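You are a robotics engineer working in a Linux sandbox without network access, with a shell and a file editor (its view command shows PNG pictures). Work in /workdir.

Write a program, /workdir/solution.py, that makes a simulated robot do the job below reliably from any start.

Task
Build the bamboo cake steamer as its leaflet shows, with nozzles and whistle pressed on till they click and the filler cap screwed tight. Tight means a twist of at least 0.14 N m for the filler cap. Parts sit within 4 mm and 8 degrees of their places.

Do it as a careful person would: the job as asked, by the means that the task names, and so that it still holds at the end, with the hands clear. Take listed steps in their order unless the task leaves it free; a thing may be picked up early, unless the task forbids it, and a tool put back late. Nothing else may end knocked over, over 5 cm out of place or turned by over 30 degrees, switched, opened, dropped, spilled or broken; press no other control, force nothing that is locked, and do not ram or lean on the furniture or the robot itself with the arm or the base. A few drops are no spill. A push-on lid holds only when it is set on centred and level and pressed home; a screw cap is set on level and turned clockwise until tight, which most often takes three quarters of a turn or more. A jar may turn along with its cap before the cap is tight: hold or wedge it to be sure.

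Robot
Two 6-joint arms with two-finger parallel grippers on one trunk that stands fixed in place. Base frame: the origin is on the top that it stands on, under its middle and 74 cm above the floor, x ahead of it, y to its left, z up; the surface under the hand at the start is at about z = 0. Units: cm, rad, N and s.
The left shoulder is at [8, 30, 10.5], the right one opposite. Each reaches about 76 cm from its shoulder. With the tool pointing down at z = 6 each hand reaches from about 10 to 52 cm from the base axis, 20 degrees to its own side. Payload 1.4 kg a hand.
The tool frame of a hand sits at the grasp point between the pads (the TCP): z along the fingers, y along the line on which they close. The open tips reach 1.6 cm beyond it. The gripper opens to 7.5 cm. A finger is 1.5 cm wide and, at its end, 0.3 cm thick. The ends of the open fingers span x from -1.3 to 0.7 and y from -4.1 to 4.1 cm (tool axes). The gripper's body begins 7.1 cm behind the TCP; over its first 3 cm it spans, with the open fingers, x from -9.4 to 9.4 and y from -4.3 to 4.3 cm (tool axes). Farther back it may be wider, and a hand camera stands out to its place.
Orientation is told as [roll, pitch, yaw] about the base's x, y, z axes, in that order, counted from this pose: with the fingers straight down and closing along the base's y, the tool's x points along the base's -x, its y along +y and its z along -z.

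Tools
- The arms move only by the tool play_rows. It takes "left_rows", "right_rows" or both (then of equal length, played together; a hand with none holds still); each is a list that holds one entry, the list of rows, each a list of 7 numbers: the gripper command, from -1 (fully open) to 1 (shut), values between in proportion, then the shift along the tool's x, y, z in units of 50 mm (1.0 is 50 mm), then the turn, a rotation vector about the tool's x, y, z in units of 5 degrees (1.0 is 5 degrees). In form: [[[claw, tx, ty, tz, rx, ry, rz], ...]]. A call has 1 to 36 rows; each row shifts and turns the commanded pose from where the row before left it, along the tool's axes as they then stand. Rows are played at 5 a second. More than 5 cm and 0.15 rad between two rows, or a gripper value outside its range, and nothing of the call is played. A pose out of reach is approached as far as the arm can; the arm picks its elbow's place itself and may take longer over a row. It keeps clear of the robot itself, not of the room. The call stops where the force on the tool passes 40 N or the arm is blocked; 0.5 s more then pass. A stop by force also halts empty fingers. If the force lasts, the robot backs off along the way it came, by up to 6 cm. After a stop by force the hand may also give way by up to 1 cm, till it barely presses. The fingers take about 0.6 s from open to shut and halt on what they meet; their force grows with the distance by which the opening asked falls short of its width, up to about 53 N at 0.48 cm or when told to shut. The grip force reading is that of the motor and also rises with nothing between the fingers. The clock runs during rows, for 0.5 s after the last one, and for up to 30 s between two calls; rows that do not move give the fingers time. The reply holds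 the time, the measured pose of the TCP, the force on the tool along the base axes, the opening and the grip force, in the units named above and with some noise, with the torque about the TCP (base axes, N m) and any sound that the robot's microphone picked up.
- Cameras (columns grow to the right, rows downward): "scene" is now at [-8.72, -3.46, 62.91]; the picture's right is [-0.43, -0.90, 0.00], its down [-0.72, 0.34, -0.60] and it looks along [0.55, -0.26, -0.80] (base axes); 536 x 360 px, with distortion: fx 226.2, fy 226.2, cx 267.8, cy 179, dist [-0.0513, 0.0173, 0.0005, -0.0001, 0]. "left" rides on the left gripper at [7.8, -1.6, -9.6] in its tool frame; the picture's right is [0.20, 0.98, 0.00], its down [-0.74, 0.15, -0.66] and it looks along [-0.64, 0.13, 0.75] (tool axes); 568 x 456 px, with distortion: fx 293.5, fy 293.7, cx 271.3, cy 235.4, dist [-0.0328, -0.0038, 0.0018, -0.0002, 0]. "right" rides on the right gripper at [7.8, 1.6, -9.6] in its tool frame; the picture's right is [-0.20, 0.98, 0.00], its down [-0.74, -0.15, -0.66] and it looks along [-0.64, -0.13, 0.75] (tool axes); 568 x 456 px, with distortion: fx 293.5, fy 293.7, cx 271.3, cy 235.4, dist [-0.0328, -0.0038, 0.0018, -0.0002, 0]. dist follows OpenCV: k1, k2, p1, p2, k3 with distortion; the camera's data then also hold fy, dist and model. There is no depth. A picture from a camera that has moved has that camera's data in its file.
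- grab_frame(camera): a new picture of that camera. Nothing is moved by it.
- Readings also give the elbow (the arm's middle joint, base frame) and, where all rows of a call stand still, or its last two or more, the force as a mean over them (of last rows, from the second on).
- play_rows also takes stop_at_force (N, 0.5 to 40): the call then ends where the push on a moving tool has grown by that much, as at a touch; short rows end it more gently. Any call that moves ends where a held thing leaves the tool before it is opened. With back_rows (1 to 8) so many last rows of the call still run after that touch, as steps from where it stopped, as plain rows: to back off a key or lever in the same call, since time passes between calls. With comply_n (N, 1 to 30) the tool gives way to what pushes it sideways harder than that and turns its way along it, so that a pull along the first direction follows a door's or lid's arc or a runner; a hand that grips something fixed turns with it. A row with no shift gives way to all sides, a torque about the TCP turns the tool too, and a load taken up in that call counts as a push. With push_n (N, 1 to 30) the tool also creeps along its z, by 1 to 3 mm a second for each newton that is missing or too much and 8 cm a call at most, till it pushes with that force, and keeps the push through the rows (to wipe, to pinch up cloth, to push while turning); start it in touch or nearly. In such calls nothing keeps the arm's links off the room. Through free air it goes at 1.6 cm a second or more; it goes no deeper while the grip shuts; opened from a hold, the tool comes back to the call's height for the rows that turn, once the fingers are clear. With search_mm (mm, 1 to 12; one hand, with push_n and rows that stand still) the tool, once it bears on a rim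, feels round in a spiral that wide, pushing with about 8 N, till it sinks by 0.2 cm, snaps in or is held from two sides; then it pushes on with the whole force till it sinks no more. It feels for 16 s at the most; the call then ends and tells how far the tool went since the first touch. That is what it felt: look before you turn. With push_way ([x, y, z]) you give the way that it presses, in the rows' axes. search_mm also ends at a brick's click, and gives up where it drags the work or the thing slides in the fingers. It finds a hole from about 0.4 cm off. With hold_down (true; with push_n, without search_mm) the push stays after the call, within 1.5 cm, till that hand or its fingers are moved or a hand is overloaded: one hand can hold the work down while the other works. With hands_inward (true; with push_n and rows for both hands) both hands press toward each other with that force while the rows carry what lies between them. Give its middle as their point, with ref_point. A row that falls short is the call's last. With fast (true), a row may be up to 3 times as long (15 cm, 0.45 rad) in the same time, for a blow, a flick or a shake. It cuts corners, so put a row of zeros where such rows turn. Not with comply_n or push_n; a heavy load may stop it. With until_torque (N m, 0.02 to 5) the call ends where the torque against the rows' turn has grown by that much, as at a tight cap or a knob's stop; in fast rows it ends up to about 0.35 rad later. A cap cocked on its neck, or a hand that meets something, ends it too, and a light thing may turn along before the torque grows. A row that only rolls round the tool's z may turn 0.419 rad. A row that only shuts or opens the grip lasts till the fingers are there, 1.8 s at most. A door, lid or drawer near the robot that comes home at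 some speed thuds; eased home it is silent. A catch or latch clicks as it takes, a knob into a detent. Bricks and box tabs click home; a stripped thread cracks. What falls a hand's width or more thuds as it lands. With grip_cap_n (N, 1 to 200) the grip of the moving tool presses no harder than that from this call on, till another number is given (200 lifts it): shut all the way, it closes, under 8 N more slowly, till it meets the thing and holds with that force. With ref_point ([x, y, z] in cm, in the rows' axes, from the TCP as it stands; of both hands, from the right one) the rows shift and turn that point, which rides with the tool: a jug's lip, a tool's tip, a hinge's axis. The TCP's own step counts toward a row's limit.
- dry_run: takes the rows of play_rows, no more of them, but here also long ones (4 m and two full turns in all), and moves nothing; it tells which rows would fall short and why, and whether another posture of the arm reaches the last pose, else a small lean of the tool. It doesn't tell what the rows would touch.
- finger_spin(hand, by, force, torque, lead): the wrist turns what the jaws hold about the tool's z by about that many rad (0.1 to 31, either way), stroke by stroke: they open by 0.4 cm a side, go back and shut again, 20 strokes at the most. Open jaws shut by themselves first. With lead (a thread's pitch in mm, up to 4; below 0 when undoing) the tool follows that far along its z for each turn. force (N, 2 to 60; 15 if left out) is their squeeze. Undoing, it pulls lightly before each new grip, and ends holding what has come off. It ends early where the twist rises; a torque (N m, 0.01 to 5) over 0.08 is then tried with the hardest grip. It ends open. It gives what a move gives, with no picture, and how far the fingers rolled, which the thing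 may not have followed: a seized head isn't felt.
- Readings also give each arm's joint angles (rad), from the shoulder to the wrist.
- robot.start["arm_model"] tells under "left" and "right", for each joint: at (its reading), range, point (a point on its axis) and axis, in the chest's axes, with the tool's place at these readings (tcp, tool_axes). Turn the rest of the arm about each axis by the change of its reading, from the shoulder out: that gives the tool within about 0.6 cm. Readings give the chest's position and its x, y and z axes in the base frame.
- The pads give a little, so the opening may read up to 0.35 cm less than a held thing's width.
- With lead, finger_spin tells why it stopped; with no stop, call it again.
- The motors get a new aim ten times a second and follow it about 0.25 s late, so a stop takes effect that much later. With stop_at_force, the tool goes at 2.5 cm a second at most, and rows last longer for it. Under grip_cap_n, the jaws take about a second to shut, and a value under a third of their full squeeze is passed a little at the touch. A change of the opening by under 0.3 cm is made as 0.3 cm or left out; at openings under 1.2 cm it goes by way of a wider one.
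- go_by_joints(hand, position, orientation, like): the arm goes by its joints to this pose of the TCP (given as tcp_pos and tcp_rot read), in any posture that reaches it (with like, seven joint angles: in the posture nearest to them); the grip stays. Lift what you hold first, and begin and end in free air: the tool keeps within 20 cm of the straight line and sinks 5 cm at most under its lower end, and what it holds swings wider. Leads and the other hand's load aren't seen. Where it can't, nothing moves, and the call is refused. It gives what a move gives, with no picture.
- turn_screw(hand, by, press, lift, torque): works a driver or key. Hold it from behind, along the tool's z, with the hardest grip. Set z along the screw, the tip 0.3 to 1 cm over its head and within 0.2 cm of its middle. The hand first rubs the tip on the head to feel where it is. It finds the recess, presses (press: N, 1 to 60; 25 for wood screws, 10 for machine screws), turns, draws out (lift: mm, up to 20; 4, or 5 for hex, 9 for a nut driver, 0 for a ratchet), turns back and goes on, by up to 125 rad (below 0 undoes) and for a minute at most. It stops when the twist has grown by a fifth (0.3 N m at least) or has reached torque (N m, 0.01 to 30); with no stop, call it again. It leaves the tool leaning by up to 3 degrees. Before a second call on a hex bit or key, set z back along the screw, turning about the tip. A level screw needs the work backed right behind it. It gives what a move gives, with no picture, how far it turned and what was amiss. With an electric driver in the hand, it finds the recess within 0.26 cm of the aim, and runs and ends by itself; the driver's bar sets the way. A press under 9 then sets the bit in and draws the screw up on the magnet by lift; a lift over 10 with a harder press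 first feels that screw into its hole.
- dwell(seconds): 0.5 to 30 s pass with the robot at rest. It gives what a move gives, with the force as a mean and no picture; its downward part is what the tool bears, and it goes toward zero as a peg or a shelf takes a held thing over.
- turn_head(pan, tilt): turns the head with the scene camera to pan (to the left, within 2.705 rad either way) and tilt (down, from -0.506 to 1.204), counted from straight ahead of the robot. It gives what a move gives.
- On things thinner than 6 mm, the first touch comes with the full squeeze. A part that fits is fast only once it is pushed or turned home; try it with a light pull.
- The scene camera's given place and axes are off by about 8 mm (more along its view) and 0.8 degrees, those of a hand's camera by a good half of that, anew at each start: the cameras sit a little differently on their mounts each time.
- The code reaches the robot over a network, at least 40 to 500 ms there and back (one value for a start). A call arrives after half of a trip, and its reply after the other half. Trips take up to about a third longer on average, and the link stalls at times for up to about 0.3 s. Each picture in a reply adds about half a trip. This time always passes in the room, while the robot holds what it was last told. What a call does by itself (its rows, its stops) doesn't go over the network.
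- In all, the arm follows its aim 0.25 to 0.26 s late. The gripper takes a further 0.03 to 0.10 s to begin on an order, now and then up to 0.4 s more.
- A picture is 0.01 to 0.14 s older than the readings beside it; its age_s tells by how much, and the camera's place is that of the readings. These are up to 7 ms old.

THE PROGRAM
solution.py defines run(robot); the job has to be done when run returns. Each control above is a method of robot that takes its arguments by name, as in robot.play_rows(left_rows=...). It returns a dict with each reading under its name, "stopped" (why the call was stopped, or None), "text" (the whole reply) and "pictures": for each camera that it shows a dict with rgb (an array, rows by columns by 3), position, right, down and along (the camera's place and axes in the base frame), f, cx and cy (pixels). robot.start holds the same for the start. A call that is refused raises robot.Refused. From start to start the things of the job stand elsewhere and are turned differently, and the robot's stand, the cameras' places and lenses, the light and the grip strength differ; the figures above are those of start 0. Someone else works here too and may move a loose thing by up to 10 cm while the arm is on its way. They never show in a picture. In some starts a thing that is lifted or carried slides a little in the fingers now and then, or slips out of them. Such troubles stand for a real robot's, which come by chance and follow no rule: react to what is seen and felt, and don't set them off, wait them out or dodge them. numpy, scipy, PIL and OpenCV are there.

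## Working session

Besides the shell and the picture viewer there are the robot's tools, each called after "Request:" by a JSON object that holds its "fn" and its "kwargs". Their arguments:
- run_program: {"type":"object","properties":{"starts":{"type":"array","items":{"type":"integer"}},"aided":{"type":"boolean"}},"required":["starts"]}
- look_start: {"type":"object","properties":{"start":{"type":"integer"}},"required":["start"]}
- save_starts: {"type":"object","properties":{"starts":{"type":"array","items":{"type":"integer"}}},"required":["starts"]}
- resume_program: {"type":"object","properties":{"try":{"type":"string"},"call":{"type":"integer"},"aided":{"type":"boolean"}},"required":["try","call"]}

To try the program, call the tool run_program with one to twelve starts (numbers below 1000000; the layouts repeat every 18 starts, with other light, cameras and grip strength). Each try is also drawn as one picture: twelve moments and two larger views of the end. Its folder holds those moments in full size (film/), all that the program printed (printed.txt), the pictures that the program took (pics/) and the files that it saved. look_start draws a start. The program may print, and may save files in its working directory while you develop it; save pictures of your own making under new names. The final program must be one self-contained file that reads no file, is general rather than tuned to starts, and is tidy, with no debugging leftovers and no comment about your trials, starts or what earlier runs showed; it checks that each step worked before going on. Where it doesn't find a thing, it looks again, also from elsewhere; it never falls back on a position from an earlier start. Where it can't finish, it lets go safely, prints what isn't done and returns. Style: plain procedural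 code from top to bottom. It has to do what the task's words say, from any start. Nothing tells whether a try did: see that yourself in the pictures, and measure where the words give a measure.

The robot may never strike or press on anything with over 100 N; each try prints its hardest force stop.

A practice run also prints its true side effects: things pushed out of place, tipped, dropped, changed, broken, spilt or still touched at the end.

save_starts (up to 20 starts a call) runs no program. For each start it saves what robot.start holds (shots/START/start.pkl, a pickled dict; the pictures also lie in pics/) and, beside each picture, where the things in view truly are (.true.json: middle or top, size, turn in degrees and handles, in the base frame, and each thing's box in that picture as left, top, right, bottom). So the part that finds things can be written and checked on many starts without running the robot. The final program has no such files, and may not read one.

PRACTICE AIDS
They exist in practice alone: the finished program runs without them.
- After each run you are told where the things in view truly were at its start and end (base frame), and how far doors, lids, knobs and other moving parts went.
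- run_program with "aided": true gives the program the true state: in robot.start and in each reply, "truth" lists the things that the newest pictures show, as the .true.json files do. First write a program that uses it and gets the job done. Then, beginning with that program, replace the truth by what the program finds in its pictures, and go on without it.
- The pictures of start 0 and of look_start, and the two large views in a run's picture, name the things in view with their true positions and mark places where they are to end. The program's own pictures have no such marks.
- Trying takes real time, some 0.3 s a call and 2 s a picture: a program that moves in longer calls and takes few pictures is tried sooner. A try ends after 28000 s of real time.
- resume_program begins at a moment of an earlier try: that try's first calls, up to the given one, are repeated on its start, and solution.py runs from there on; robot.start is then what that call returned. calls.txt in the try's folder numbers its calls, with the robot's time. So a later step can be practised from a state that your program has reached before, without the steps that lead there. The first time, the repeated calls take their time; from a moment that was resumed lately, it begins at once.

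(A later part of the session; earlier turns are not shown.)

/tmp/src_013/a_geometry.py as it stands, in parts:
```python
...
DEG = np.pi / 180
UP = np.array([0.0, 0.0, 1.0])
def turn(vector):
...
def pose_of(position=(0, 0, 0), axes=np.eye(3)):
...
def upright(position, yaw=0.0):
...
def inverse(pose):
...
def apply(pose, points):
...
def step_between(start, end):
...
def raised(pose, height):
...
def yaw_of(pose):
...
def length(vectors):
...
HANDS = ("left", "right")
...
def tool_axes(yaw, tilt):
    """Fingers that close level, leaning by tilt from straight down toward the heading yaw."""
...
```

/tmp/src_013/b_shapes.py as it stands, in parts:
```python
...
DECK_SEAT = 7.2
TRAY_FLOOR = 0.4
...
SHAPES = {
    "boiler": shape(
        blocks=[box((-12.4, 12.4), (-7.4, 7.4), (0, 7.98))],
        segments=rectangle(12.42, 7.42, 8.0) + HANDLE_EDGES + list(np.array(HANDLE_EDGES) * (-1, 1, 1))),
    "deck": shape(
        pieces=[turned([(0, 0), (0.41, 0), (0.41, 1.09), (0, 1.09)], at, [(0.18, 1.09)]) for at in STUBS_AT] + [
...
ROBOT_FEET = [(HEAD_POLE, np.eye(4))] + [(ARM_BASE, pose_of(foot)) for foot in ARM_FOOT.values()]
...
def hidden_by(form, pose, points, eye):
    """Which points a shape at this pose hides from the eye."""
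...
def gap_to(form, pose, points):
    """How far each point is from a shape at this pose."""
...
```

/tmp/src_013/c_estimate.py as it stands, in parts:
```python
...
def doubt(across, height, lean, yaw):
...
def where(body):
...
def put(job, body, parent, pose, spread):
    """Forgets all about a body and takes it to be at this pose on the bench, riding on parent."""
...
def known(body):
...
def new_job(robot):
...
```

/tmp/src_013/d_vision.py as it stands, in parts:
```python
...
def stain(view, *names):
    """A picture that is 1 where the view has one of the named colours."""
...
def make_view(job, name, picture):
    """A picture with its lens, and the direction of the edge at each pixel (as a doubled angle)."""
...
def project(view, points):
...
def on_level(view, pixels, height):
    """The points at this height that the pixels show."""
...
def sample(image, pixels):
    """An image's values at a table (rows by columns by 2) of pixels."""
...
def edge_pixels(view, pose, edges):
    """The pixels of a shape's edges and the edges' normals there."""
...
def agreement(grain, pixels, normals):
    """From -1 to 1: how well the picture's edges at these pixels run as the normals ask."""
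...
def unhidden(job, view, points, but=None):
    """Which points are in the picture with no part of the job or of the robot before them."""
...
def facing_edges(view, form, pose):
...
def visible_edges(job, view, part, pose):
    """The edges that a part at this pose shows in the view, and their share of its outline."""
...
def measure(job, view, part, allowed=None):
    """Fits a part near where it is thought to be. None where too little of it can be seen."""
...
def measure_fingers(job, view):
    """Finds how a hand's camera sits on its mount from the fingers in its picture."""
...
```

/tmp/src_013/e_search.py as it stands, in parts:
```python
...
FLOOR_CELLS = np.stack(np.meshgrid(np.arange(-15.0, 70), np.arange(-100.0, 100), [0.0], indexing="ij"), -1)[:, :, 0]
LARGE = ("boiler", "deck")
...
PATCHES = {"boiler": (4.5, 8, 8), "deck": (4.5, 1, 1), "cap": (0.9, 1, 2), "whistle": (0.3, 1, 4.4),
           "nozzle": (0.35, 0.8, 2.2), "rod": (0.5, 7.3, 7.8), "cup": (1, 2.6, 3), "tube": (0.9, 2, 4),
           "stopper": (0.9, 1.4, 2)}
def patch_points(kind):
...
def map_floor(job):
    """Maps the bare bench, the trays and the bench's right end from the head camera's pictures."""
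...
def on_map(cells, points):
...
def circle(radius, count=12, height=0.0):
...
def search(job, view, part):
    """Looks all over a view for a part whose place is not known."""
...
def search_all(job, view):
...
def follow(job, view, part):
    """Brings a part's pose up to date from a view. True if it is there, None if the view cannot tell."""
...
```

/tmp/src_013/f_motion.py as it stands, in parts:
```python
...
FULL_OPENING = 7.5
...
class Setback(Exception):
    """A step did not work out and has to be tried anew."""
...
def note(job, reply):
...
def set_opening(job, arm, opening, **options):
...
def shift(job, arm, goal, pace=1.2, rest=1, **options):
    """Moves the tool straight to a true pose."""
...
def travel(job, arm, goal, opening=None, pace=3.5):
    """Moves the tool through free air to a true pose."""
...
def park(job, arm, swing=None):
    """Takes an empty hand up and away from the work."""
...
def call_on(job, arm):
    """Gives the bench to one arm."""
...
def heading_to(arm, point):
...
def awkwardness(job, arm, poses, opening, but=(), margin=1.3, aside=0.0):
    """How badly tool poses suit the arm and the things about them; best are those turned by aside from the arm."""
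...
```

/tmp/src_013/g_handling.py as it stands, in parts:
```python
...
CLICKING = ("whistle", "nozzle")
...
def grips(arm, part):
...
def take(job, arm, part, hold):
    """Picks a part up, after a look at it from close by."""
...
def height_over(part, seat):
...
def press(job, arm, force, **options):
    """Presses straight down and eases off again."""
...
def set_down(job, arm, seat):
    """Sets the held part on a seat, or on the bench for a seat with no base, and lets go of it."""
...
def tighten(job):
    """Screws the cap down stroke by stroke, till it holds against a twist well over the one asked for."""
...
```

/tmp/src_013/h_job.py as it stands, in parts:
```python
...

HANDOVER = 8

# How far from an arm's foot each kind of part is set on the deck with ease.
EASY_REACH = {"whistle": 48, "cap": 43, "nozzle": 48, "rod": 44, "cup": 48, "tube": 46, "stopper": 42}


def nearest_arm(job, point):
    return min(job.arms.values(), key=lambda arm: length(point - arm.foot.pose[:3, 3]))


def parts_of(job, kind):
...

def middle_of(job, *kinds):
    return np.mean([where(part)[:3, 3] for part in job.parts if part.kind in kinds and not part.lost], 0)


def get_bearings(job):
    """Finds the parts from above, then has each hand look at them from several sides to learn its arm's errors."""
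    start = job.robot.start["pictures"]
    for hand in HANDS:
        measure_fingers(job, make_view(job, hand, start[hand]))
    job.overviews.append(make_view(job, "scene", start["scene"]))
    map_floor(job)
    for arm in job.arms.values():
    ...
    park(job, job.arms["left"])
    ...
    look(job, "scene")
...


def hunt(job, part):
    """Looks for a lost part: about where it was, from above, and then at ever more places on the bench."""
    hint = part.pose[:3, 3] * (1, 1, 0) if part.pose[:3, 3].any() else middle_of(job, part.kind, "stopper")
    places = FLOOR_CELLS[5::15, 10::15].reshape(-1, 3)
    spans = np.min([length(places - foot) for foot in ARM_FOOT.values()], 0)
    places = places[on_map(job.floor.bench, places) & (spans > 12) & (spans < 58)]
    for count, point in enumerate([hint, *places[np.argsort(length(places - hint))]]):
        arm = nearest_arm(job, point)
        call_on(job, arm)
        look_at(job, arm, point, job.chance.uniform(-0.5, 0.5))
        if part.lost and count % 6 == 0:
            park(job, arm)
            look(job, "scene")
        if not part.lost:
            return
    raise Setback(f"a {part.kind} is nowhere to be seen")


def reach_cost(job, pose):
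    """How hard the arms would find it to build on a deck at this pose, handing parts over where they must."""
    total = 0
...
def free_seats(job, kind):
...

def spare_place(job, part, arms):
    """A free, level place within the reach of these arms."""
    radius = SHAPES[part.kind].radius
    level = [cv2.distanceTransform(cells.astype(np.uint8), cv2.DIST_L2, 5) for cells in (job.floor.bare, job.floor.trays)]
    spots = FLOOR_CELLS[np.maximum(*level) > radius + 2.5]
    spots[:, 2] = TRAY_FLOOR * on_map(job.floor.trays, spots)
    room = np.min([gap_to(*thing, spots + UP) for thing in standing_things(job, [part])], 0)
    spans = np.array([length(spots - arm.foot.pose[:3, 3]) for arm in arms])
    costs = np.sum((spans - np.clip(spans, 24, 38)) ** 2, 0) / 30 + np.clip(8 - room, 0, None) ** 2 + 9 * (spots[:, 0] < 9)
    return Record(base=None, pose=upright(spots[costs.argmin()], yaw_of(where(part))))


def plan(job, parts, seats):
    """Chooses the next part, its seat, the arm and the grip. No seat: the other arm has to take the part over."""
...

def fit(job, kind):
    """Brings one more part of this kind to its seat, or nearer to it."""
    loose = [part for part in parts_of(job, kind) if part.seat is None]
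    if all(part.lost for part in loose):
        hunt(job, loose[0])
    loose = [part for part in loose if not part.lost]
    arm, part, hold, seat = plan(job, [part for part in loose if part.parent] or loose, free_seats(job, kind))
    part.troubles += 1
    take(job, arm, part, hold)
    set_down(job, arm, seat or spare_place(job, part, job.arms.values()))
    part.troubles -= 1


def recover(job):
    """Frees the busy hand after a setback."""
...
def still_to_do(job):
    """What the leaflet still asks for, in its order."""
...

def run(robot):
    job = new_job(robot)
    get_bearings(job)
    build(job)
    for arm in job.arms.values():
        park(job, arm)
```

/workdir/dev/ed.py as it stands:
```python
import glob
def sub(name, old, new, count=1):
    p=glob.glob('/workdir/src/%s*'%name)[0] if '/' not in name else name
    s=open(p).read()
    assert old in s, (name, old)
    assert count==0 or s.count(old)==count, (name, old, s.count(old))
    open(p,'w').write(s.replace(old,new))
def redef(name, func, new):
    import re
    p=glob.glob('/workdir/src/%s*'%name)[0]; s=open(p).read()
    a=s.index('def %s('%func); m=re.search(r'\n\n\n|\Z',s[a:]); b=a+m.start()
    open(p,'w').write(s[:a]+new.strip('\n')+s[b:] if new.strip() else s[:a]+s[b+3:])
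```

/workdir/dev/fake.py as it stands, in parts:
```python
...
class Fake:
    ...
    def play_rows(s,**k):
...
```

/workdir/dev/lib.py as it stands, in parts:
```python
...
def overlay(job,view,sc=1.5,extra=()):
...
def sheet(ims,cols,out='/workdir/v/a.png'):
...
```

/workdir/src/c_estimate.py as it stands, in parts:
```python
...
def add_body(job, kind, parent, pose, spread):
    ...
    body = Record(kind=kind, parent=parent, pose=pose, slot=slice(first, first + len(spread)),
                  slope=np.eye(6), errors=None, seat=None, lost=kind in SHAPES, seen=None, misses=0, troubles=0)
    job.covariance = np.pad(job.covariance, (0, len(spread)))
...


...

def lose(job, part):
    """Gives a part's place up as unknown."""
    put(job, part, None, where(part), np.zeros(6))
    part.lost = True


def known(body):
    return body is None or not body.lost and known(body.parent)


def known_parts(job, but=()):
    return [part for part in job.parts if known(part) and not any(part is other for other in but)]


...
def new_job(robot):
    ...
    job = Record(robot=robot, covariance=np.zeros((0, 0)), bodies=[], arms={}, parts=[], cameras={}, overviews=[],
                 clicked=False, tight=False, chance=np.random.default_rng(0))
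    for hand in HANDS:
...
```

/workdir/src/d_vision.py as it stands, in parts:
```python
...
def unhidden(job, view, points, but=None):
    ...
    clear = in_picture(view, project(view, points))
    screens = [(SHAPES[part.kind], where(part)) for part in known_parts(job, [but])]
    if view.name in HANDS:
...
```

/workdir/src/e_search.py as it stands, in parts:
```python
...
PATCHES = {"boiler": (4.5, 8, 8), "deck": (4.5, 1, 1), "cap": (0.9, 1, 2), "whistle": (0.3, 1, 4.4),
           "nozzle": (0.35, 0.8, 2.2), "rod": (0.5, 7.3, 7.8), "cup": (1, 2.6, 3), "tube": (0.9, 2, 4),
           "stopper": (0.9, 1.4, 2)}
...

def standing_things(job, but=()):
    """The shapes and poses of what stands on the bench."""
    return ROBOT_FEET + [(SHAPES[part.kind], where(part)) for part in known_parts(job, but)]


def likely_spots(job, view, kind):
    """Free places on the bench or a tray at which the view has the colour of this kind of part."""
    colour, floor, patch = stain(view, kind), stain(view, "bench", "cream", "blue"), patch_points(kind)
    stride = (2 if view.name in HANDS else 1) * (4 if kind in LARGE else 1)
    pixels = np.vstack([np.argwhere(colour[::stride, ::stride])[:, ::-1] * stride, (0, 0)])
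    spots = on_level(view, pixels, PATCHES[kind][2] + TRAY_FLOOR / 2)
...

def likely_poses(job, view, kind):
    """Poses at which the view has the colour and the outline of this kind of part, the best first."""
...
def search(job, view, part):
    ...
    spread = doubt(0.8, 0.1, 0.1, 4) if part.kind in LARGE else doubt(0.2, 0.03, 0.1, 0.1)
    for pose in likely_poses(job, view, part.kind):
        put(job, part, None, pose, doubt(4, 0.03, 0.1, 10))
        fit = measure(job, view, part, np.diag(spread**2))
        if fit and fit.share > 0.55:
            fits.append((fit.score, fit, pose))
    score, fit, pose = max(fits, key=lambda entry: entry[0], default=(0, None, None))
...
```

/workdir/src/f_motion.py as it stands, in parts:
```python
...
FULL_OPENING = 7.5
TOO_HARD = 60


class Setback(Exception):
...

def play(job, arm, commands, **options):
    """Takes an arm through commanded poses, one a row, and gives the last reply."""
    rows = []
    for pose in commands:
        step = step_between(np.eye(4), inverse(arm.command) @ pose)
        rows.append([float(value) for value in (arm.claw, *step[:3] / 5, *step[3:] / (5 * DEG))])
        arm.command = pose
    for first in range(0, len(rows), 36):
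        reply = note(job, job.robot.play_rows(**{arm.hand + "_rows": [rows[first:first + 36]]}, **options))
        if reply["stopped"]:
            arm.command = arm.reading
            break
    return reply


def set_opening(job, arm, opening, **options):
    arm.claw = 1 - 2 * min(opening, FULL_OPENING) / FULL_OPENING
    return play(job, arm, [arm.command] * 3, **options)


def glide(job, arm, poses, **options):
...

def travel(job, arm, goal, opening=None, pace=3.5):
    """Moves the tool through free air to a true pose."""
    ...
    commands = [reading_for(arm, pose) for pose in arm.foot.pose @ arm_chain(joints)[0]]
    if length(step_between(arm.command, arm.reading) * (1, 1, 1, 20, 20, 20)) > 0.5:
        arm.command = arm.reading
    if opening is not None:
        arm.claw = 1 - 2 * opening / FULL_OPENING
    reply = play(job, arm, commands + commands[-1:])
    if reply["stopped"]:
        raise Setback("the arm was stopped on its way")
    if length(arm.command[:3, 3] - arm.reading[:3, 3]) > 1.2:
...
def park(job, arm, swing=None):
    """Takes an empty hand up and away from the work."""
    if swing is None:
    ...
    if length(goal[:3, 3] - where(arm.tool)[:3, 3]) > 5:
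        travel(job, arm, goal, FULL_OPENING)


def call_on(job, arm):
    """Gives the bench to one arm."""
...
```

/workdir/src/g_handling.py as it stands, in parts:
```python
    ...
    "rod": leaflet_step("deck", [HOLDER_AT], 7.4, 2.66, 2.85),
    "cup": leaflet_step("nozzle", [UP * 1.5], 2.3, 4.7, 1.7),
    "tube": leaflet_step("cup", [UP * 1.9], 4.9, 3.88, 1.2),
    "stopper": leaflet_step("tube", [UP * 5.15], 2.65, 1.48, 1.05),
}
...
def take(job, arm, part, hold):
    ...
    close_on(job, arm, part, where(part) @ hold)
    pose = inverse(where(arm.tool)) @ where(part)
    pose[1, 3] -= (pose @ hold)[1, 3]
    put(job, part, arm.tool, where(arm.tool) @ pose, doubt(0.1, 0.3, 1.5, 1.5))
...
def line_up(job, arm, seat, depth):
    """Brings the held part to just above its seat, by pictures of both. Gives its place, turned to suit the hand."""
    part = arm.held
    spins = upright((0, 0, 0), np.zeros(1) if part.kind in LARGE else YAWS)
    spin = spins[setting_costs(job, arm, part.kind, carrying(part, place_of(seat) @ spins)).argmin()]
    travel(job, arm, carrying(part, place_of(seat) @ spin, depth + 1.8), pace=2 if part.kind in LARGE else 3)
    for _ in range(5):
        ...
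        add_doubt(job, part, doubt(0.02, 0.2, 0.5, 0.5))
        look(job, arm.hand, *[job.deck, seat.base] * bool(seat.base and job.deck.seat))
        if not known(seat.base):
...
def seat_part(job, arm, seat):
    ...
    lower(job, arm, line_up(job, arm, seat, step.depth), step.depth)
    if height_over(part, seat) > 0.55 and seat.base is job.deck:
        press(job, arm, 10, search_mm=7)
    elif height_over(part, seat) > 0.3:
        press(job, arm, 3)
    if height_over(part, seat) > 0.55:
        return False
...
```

View /workdir/v/a.png

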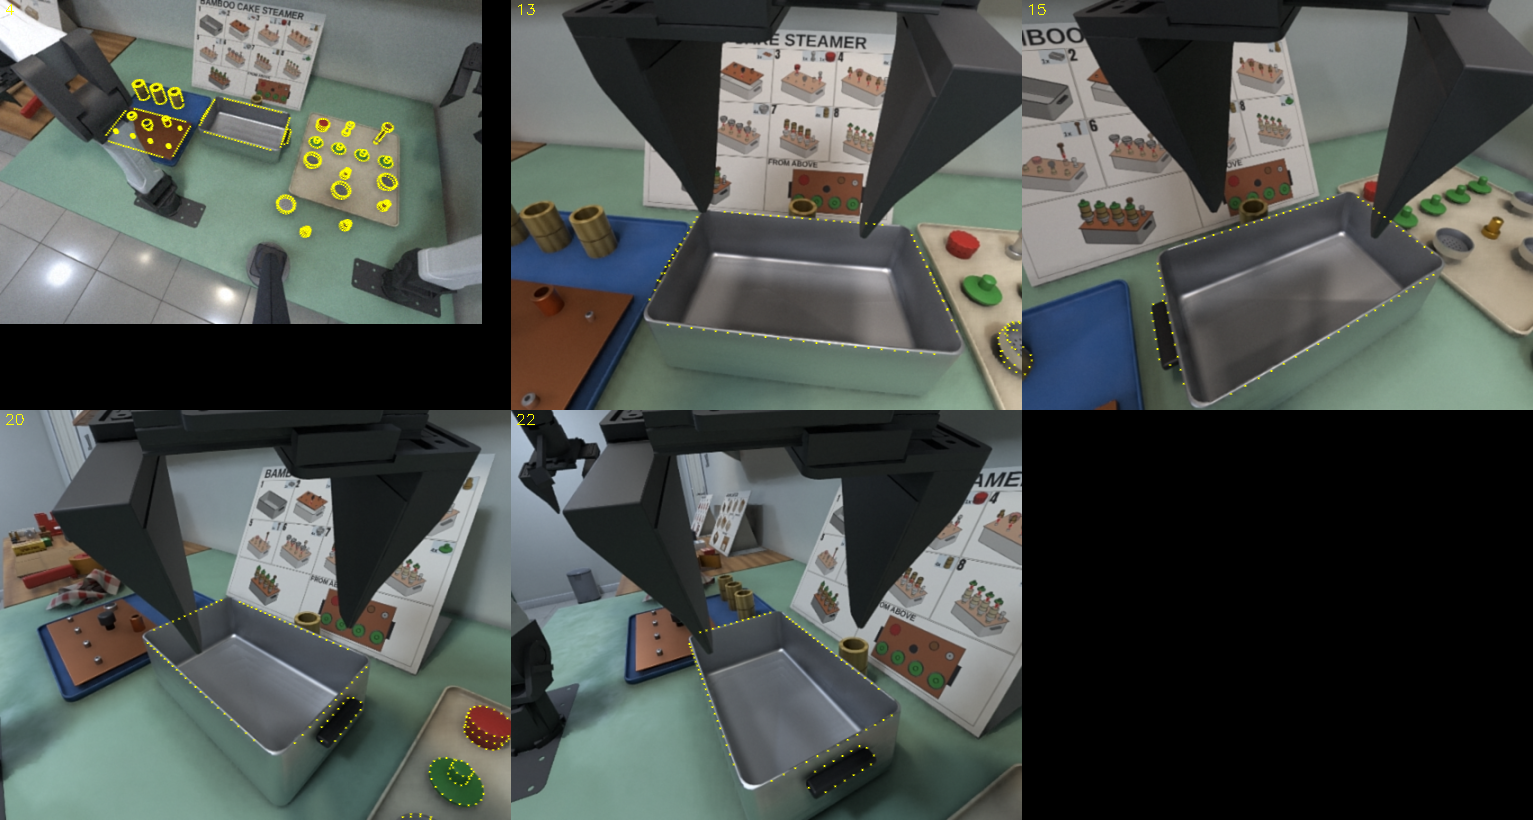

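```bash
cd /workdir && cat >> dev/lib.py <<'E'
_C={}
def run_dir(run): return _g.glob('/workdir/runs/'+run)[0]
def log_of(run):
    if run not in _C:
        d=run_dir(run); L=pickle.load(open(d+'/log.pkl','rb'))
        looks=sorted(int(f.split('_')[-1][:-4]) for f in _g.glob(d+'/ov_*.pkl'))
        files=sorted((f for f in _g.glob(d+'/pics/*.png') if '/000_' not in f),key=lambda f:int(f.split('/')[-1].split('_')[0]))
        off=looks[0]-1-[e[0] for e in L].index('grab_frame')
        _C[run]=({i+1+off:e for i,e in enumerate(L)},dict(zip(looks[::-1],files[::-1])))
    return _C[run]
def load_job(run,n):
    cks=sorted(int(f.split('_')[-1][:-4]) for f in _g.glob(run_dir(run)+'/ck_*.pkl'))
    job=pickle.load(open(run_dir(run)+'/ck_%d.pkl'%max([c for c in cks if c<=n] or cks[:1]),'rb')); return job
def load_picture(job,run,n):
    L,F=log_of(run); (name,p),=L[n][2]['pictures'].items(); p=dict(p,rgb=cv2.imread(F[n])[...,::-1])
    m=n
    while L[m][0]=='grab_frame': m-=1
    note(job,L[m][2]); return name,p
def load_view(job,run,n): return make_view(job,*load_picture(job,run,n))
def truth_of(run,n):
    T=log_of(run)[0][n][2].get('truth') or []; return T if isinstance(T,list) else T['things']
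E
cat > /tmp/p.py <<'E'
exec(open('/workdir/dev/ed.py').read())
# ---- estimate
redef('c_','lose','''
def lose(job, part):
    """Gives a part's place up as unknown."""
    put(job, part, None, where(part), np.zeros(6))
    part.lost = True


def rides_on(body, base):
    return body is not None and (body is base or rides_on(body.parent, base))
''')
redef('c_','known_parts','''
def known_parts(job, but=None):
    return [part for part in job.parts if known(part) and part is not but]
''')
sub('d_','known_parts(job, [but])','known_parts(job, but)')
# ---- search
sub('e_','"tube": (0.9, 2, 4)','"tube": (0.8, 4.2, 5.4)')
redef('e_','standing_things','''
def standing_things(job, but=()):
    """The shapes and poses of what stands on the bench; a lost part counts where it was last."""
    parts = [part for part in job.parts if not any(part is other for other in but)]
    return ROBOT_FEET + [(SHAPES[part.kind], where(part)) for part in parts]


def room_at(job, spots, but=()):
    return np.min([gap_to(*thing, spots + UP) for thing in standing_things(job, but)], 0)
''')
redef('e_','likely_spots','''
def likely_spots(job, view, part):
    """Free places at which the view has a part's colour: on the bench or a tray, for a fitted deck at its height."""
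    kind, eye = part.kind, where(view.camera)[:3, 3]
    colour, floor, patch = stain(view, kind), stain(view, "bench", "cream", "blue"), patch_points(kind)
    stride = (2 if view.name in HANDS else 1) * (4 if kind in LARGE else 1)
    if part.seat:
        colour = cv2.morphologyEx(colour, cv2.MORPH_CLOSE, np.ones((5 * stride, 5 * stride)))
    pixels = np.vstack([np.argwhere(colour[::stride, ::stride])[:, ::-1] * stride, (0, 0)])
    spots = on_level(view, pixels, PATCHES[kind][2] + (DECK_SEAT if part.seat else TRAY_FLOOR / 2))
    spots = spots[np.unique(spots[:, :2] // (1.2 if kind in LARGE else 0.15), return_index=True, axis=0)[1]]
    spots[:, 2] = DECK_SEAT if part.seat else TRAY_FLOOR * on_map(job.floor.trays, spots)
    ring = circle(SHAPES[kind].radius + 1.5)
    tests = [lambda: length(spots - eye) < (45 if view.name in HANDS else 130),
             lambda: abs(spots[:, 0] - 30) < 22 if kind in LARGE else on_map(job.floor.bench, spots),
             lambda: sample(colour, project(view, spots[:, None] + patch)).mean(1) > 0.6,
             lambda: (sample(floor, project(view, spots[:, None] + ring)).mean(1) > 0.25)
             | hidden_by(SHAPES["boiler"], where(job.boiler), spots + UP, eye),
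             lambda: room_at(job, spots, [other for other in job.parts if not known(other)]) > 0.8,
             lambda: unhidden(job, view, spots + UP * PATCHES[kind][2])]
    for test in tests:
        if len(spots):
            spots = spots[test()]
    return spots
''')
redef('e_','likely_poses','''
def likely_poses(job, view, part):
    """Poses at which the view has the colour and the outline of a part, the best first."""
    form, spots = SHAPES[part.kind], likely_spots(job, view, part)
    grain = cv2.GaussianBlur(view.grain, (0, 0), 2) if part.kind in LARGE else view.grain
    tiles = spots[:, :2] // (2 * form.radius + 1) @ (1, 1000)
    found = []
    for tile in np.unique(tiles):
        group = spots[tiles == tile]
        for yaw in np.arange(0, {"boiler": 180, "deck": 360}.get(part.kind, 1), 7.5) * DEG:
            middle = upright(group.mean(0), yaw)
            edges = facing_edges(view, form, middle) if part.kind in LARGE else visible_edges(job, view, part, middle)[0]
            if len(edges) > 20:
                scores = agreement(grain, *edge_pixels(view, upright(group, yaw), edges[::len(edges) // 90 + 1])).mean(1)
                found.append((scores.max(), upright(group[scores.argmax()], yaw)))
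    return [pose for score, pose in sorted(found, key=lambda entry: -entry[0])[:6] if score > 0.12]
''')
sub('e_','likely_poses(job, view, part.kind)','likely_poses(job, view, part)')
sub('e_','''        if fit and fit.share > 0.55:
            fits.append((fit.score, fit, pose))''','''        if fit and fit.share > 0.3:
            fits.append((fit.score - 0.3 * max(0.6 - fit.share, 0), fit, pose))''')
redef('e_','look','''
def look(job, name, wanted=None):
    """Takes a picture, follows the parts in it and searches it for the lost ones.
    The wanted part counts as lost unless the picture shows it or something that rides on it."""
    view = make_view(job, name, job.robot.grab_frame(camera=name)["pictures"][name])
    eye = where(view.camera)[:3, 3]
    for part in job.parts:
        part.seen = None
    for part in sorted(job.parts, key=lambda part: length(where(part)[:3, 3] - eye) / SHAPES[part.kind].radius):
        distance = length(where(part)[:3, 3] - eye)
        if known(part) and (distance < 42 or name == "scene"):
            part.seen = follow(job, view, part)
            if part.seen is False:
                part.misses += 2 if part.kind in LARGE and name == "scene" else distance < 25
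            if part.misses > 1 and part.parent is None:
                lose(job, part)
    if wanted and not any(part.seen for part in job.parts if rides_on(part, wanted)):
        lose(job, wanted)
    if name == "scene":
        job.overviews = job.overviews[:3] + [view]
        map_floor(job)
    search_all(job, view)
    return view
''')
# ---- motion
redef('f_','play','''
def play(job, arm, commands, **options):
    """Takes an arm through commanded poses, one a row, and gives the last reply."""
    rows = []
    for pose in commands:
        step = step_between(np.eye(4), inverse(arm.command) @ pose)
        count = int(max(length(step[:3]) / 4.9, length(step[3:]) / 0.148)) + 1
        rows += [[float(arm.claw), *map(float, step / count / ROW_UNITS)]] * count
        arm.command = pose
    for first in range(0, len(rows), 36):
        reply = note(job, job.robot.play_rows(**{arm.hand + "_rows": [rows[first:first + 36]]}, **options))
        if cut_short(reply) or "push_n" in options:
            arm.command = arm.reading
            break
    return reply


def cut_short(reply):
    return reply["stopped"] or "out of reach" in reply["text"]
''')
sub('f_','TOO_HARD = 60\n','TOO_HARD = 60\nROW_UNITS = np.repeat([5, 5 * DEG], 3)\n')
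sub('f_','''    if length(step_between(arm.command, arm.reading) * (1, 1, 1, 20, 20, 20)) > 0.5:''','''    if length(arm.force) < 3 and length(step_between(arm.command, arm.reading) * (1, 1, 1, 20, 20, 20)) > 0.5:''')
sub('f_','''    if opening is not None:
        arm.claw = 1 - 2 * opening / FULL_OPENING
    reply = play(job, arm, commands + commands[-1:])
    if reply["stopped"]:
        raise''','''    if not arm.held:
        arm.claw = 1 - 2 * opening / FULL_OPENING
    if cut_short(play(job, arm, commands + commands[-1:] * 2)):
        raise''')
sub('f_','def travel(job, arm, goal, opening=None, pace=3.5)','def travel(job, arm, goal, opening=FULL_OPENING, pace=3.5)')
sub('f_','''    """Takes an empty hand up and away from the work."""''','''    """Takes a hand up and away from the work."""''')
sub('f_','        travel(job, arm, goal, FULL_OPENING)\n\n\ndef call_on','        travel(job, arm, goal)\n\n\ndef call_on')
redef('f_','look_at','''
def viewpoint(job, arm, point, aside=0.0):
    """How badly the best view of a point suits an arm, and the tool pose for it."""
    leans, rolls, nods, spans = [grid.ravel() for grid in np.meshgrid(
        np.arange(-5, 46, 10) * DEG, np.arange(-100, 101, 20) * DEG, np.array([15, 27, 40]) * DEG, [22, 27, 34])]
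    axes = tool_axes(heading_to(arm, point) + 0 * leans, leans) @ turn(np.outer(-rolls, UP))
    sights = arm.mount[:3, 3] + spans[:, None] * np.c_[-np.sin(nods), 0 * nods, np.cos(nods)]
    poses = pose_of(point - np.einsum("nij,nj->ni", axes, sights), axes)
    eyes = (poses @ arm.mount)[:, :3, 3]
    hidden = np.any([hidden_by(*thing, eyes, point) for thing in standing_things(job)], 0)
    costs = awkwardness(job, arm, poses, FULL_OPENING, (), 3.5, aside) + 15 * hidden + 0.3 * (spans - 22)
    costs += 3 * abs(nods - 27 * DEG) + 3 * abs(leans - 15 * DEG) + 2 * np.clip(11 - poses[:, 2, 3], 0, None) ** 2
    return costs.min(), poses[costs.argmin()]


def look_at(job, arms, point, aside=0.0):
    """Looks at a point with the hand that gets the best view of it. None if it is beyond all these arms."""
    arm = min(arms, key=lambda arm: viewpoint(job, arm, point, aside)[0] + 3 * (arm is not job.busy))
    cost, pose = viewpoint(job, arm, point, aside)
    if cost > 40:
        return None
    call_on(job, arm)
    travel(job, arm, pose)
    return look(job, arm.hand)
''')
sub('c_','clicked=False, tight=False,','busy=None, clicked=False, tight=False,')
sub('c_','seen=None, misses=0, troubles=0)','seen=None, misses=0, troubles=0,\n                  origin=None, hunted=False)')
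# ---- handling
sub('g_','[UP * 1.5], 2.3, 4.7, 1.7)','[UP * 1.65], 2.3, 4.7, 1.55)')
sub('g_','[UP * 5.15], 2.65, 1.48, 1.05)','[UP * 5.38], 2.65, 1.48, 0.85)')
sub('g_','''look(job, arm.hand, *[job.deck, seat.base] * bool(seat.base and job.deck.seat))''','''look(job, arm.hand, job.deck if rides_on(seat.base, job.deck) else None)''')
sub('g_','''    pose = inverse(where(arm.tool)) @ where(part)
''','''    part.origin = None if part.parent else Record(base=None, pose=where(part))
    pose = inverse(where(arm.tool)) @ where(part)
''')
sub('g_','''    if height_over(part, seat) > 0.55 and seat.base is job.deck:
        press(job, arm, 10, search_mm=7)
    elif height_over(part, seat) > 0.3:
        press(job, arm, 3)
''','''    if height_over(part, seat) > 0.3 and part.kind not in CLICKING:
        press(job, arm, 5 if seat.base.kind in LARGE else 3)
    if height_over(part, seat) > 0.55 and seat.base is job.deck:
        press(job, arm, 10, search_mm=7)
''')
# ---- job
redef('h_','nearest_arm','')
redef('h_','middle_of','''
def survey(job):
    """Looks at the bench from above, with the arms out of the way."""
    for arm in sorted(job.arms.values(), key=lambda arm: arm is not job.busy):
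        park(job, arm)
    return look(job, "scene")
''')
redef('h_','get_bearings','''
def first_sight(job):
    start = job.robot.start["pictures"]
    for hand in HANDS:
        measure_fingers(job, make_view(job, hand, start[hand]))
    job.overviews.append(make_view(job, "scene", start["scene"]))
    map_floor(job)


def get_bearings(job):
    """Finds the parts from above, then has each hand look at them from several sides to learn its arm's errors."""
    for arm in job.arms.values():
        park(job, arm, arm.joints[0] if arm.hand == "left" else min(arm.joints[0], 0))
    park(job, job.arms["left"])
    for swing in (0.0, 55 * DEG):
        if any(part.lost for part in job.parts):
            park(job, job.arms["right"], swing)
            look(job, "scene")
    for hand, subjects in (("left", ("deck", "boiler")), ("right", ("boiler", "stopper"))):
        arm = job.arms[hand]
        for kind, aside in zip(np.repeat(subjects, 2), (0.0, 0.6, 0.6, -0.6)):
            places = [where(part)[:3, 3] for part in parts_of(job, kind) if not part.lost]
            if places:
                look_at(job, [arm], np.mean(places, 0) + UP * SHAPES[kind].height, aside)
        set_opening(job, arm, 2.5)
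        measure_fingers(job, look(job, hand))
    map_floor(job)
    job.oriented = True
''')
sub('c_','busy=None, clicked','busy=None, oriented=False, clicked')
redef('h_','hunt','''
def hunt(job, part):
    """Looks for a lost part from above, then with the hands: first near where it was and where the head cannot see."""
    part.hunted = True
    spots = FLOOR_CELLS[::3, ::3][job.floor.bench[::3, ::3]]
    spots = spots[(spots[:, 0] < job.floor.back + 3) & (room_at(job, spots, [part]) > 1.5)] + 2 * UP
    apart = length(spots[:, None] - spots)
    odds = np.where(unhidden(job, survey(job), spots), 1.0, 6.0)
    odds *= np.exp(-(length(spots - where(job.boiler)[:3, 3]) / 35) ** 2)
    if part.pose[:3, 3].any():
        odds *= 1 + 30 * np.exp(-(length((spots - where(part)[:3, 3])[:, :2]) / 11) ** 2)
    for _ in range(16):
        if not part.lost:
            return
        best = np.argmax(odds * (np.exp(-(apart / 7) ** 2) @ odds))
        view = look_at(job, job.arms.values(), spots[best], job.chance.uniform(-0.8, 0.8))
        odds[apart[best] < 5] *= 0.3
        if view:
            odds[unhidden(job, view, spots) & (length(spots - where(view.camera)[:3, 3]) < 35)] *= 0.2
''')
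redef('h_','spare_place','''
def spare_place(job, part, arms):
    """A free, level place within the reach of these arms."""
    radius = SHAPES[part.kind].radius
    level = [cv2.distanceTransform(cells.astype(np.uint8), cv2.DIST_L2, 5) for cells in (job.floor.bare, job.floor.trays)]
    spots = FLOOR_CELLS[np.maximum(*level) > min(radius + 2.5, np.max(level) - 1)]
    spots[:, 2] = TRAY_FLOOR * on_map(job.floor.trays, spots)
    spans = np.array([length(spots - arm.foot.pose[:3, 3]) for arm in arms])
    costs = np.sum((spans - np.clip(spans, 24, 38)) ** 2, 0) / 30 + 9 * (spots[:, 0] < 9)
    costs += np.clip(radius + 6 - room_at(job, spots, [part]), 0, None) ** 2 + length(spots - where(part)[:3, 3]) / 30
    return Record(base=None, pose=upright(spots[costs.argmin()], yaw_of(where(part))))
''')
redef('h_','fit','''
def fit(job, kind):
    """Brings one more part of this kind to its seat, or nearer to it."""
    loose = [part for part in parts_of(job, kind) if part.seat is None and known(part)]
    if not loose:
        raise Setback(f"a {kind} is nowhere to be seen")
    arm, part, hold, seat = plan(job, [part for part in loose if part.parent] or loose, free_seats(job, kind))
    part.troubles += 1
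    take(job, arm, part, hold)
    if part is job.deck:
        look(job, "scene")
    set_down(job, arm, seat or spare_place(job, part, job.arms.values()))
    part.troubles -= 1
''')
redef('h_','recover','''
def free_hands(job):
    """Puts back what a hand still holds after a setback."""
    for arm in job.arms.values():
        if arm.held and grips(arm, arm.held):
            set_down(job, arm, arm.held.origin or spare_place(job, arm.held, [arm]))
        elif arm.held:
            lose(job, arm.held)
            arm.held.pose[2, 3] = 0
            arm.held = None
            set_opening(job, arm, arm.opening + 1)
            shift(job, arm, raised(where(arm.tool), 3))
''')
redef('h_','build','''
def next_step(job):
    task = still_to_do(job)[0]
    free_hands(job)
    if not job.oriented:
        get_bearings(job)
    for part in job.parts:
        if part.lost and (not part.hunted or part.kind in (task, *LARGE)):
            hunt(job, part)
    if not known(job.boiler):
        raise Setback("the boiler is nowhere to be seen")
    if task == "tightening":
        tighten(job)
    else:
        fit(job, task)


def stand_back(job):
    free_hands(job)
    survey(job)


def works(action, job):
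    try:
        action(job)
    except Setback as setback:
        print("Setback:", setback)
        return False
    return True


def build(job):
    setbacks = 0
    while still_to_do(job) and setbacks < MOST_SETBACKS:
        if not works(next_step, job):
            setbacks += 1
            works(stand_back, job)
    for _ in range(3):
        if works(stand_back, job):
            break
''')
sub('h_','HANDOVER = 8\n','HANDOVER = 8\nMOST_SETBACKS = 25\nMOST_SETBACKS = 5  # DEV\n')
redef('h_','run','''
def run(robot):
    job = new_job(robot)
    first_sight(job)
    build(job)
    tasks = still_to_do(job)
    print("Not done: " + ", ".join(tasks) if tasks else "The steamer is built.")
''')
sub('g_','''    part = arm.held
    spins =''','''    part = arm.held
    if not known(seat.base):
        raise Setback("the steamer is not where it was")
    spins =''')
E
python3 /tmp/p.py; echo >> src/h_job.py; tail -c 200 src/h_job.py | cat -A | tail -4
cat > dev/t10.py <<'E'
from lib import *
import resource
run=sys.argv[1]; kind=sys.argv[2]; ims=[]
for n in map(int,sys.argv[3:]):
    job=load_job(run,n); v=load_view(job,run,n)
    if kind=='deck': p=job.deck
    else: p=[q for q in job.parts if q.kind==kind][-1]
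    old=where(p); lose(job,p); t=time.process_time(); r=search(job,v,p); print(n,v.name,r,'%.2f'%p.score,where(p)[:3,3],'%.0f'%(yaw_of(where(p))/DEG),old[:3,3],'%.2fs'%(time.process_time()-t)); ims.append(overlay(job,v,0.8))
sheet(ims[:9],3); print(resource.getrusage(0).ru_maxrss/1000)
E
cd dev && python3 t10.py 013_start1 tube 4 6 9 11 13 15 17 20 22 24 26; python3 t10.py 013_start1 deck $(grep -E "LOOK scene" ../runs/013_start1/out.txt | sed -E 's/.*#([0-9]+) LOOK.*/\1/' | sed -n 3,8p)
```

```text
    first_sight(job)$
    build(job)$
    tasks = still_to_do(job)$
    print("Not done: " + ", ".join(tasks) if tasks else "The steamer is built.")$
4 scene False 0.36 [39.31 50.88  0.4 ] -0 [39.35 43.67  0.4 ] 0.26s
6 scene False 0.36 [39.31 50.88  0.4 ] -0 [39.35 43.67  0.4 ] 0.27s
9 left False 0.19 [37.95 58.37  0.4 ] -0 [39.35 43.67  0.4 ] 0.19s
11 left False 0.24 [38.94 49.06  0.4 ] -0 [39.35 43.67  0.4 ] 0.21s
13 left False 0.14 [36.93 46.92  0.4 ] -0 [39.35 43.67  0.4 ] 0.17s
15 left False 0.00 [39.35 43.67  0.4 ] -0 [39.35 43.67  0.4 ] 0.04s
17 left False 0.00 [39.35 43.67  0.4 ] -0 [39.35 43.67  0.4 ] 0.03s
20 right False 0.00 [39.35 43.67  0.4 ] -0 [39.35 43.67  0.4 ] 0.03s
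22 right False 0.00 [39.35 43.67  0.4 ] -0 [39.35 43.67  0.4 ] 0.03s
24 right False 0.00 [39.35 43.67  0.4 ] -0 [39.35 43.67  0.4 ] 0.04s
26 right False 0.00 [39.35 43.67  0.4 ] -0 [39.35 43.67  0.4 ] 0.03s
157.4
335 scene False 0.34 [34.67  8.89  7.2 ] -105 [35.13 18.01  7.24] 0.85s
349 scene False 0.47 [34.41 17.73  7.2 ] -82 [35.13 18.01  7.24] 1.15s
363 scene True 0.58 [35.51 18.05  7.2 ] -89 [35.13 18.01  7.24] 0.92s
378 scene False 0.30 [35.53 27.57  7.2 ] -128 [35.13 18.01  7.24] 0.93s
392 scene False 0.46 [36.03 17.16  7.2 ] 142 [35.17 17.99  7.25] 0.82s
396 scene False 0.45 [37.14 14.1   7.2 ] -135 [35.17 17.99  7.25] 1.01s
146.44
```

View /workdir/v/a.png

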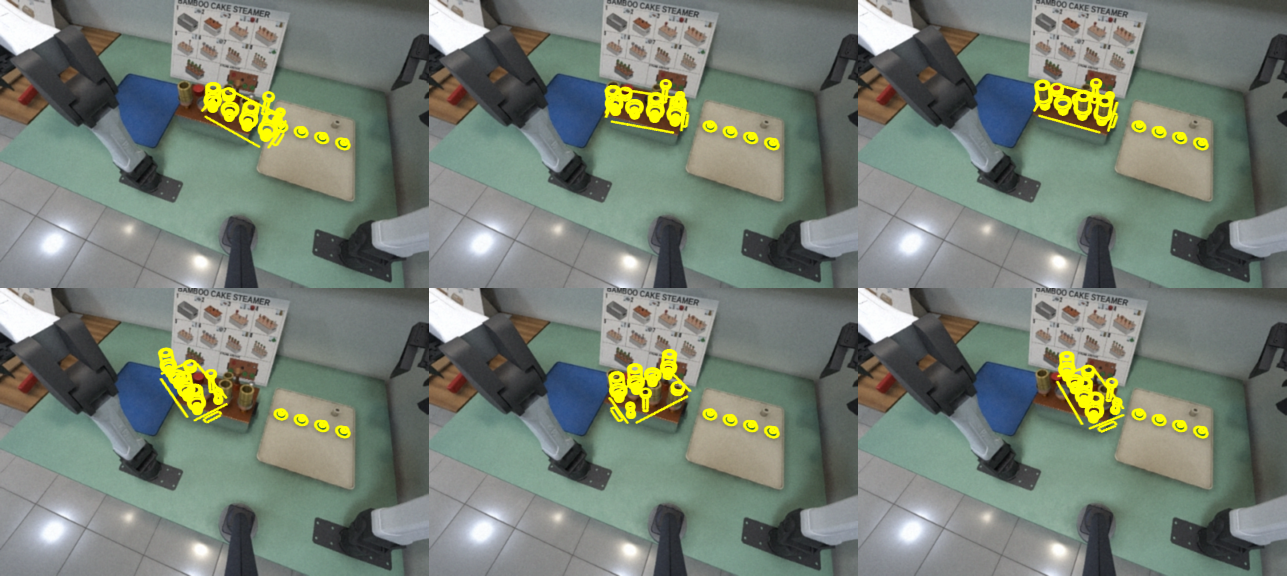

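```bash
cd /workdir/dev && cat > /tmp/q.py <<'E'
import sys; sys.path.insert(0,'/workdir/dev')
from lib import *
run='013_start1'; ims=[]
for n in (4,13,15,20,22):
    job=load_job(run,n); v=load_view(job,run,n); p=job.parts[17]
    pose=upright((47.4,18.3,0)); u=project(v,apply(pose,patch_points('tube')))
    print(n,sample(stain(v,'tube'),u[None]).mean(), np.median(sample(v.tint,u[None])[0],0), on_map(job.floor.bench,pose[:3,3]), unhidden(job,v,apply(pose,UP*5.4)))
    put(job,p,None,pose,doubt(.5,.03,.1,1)); e,sh=visible_edges(job,v,p,pose); m=measure(job,v,p); print(len(e),sh,m and (m.score,m.pose[:3,3]))
    c=u.mean(0).astype(int); r=20 if n==4 else 40
    cr=lambda im: cv2.resize(im[c[1]-r:c[1]+r,c[0]-r:c[0]+r],(200,200),interpolation=0)
    ims+=[np.vstack([cr(v.image[...,::-1].astype(np.uint8)),cr(np.dstack([stain(v,'tube')*255]*3).astype(np.uint8))])]
ims.append(cv2.resize((np.dstack([job.floor.bench,job.floor.trays,job.floor.bare])*255).astype(np.uint8)[::-1,::-1],None,fx=2,fy=2,interpolation=0))
cv2.imwrite('/workdir/v/b.png',np.hstack([np.pad(i,((0,400-len(i)),(0,0),(0,0))) for i in ims]))
E
python3 /tmp/q.py
```

```text
4 0.66796875 [ 0.13 -0.41] False [ True]
81 0.7043478260869566 (np.float64(0.479053665413188), array([47.79, 18.19,  0.01]))
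13 0.3472222 [ 0.16 -0.3 ] False [ True]
74 0.6491228070175439 (np.float64(0.7814132937780752), array([47.8 , 18.12,  0.04]))
15 0.59716797 [ 0.12 -0.47] False [ True]
76 0.6666666666666666 (np.float64(0.6073073703834825), array([47.73, 18.11,  0.01]))
20 0.5954861 [ 0.12 -0.41] False [ True]
75 0.6578947368421053 (np.float64(0.776495400700302), array([47.86, 18.37,  0.01]))
22 0.86724174 [ 0.13 -0.54] False [ True]
84 0.7368421052631579 (np.float64(0.8209690924909596), array([47.69, 18.21, -0.02]))
```

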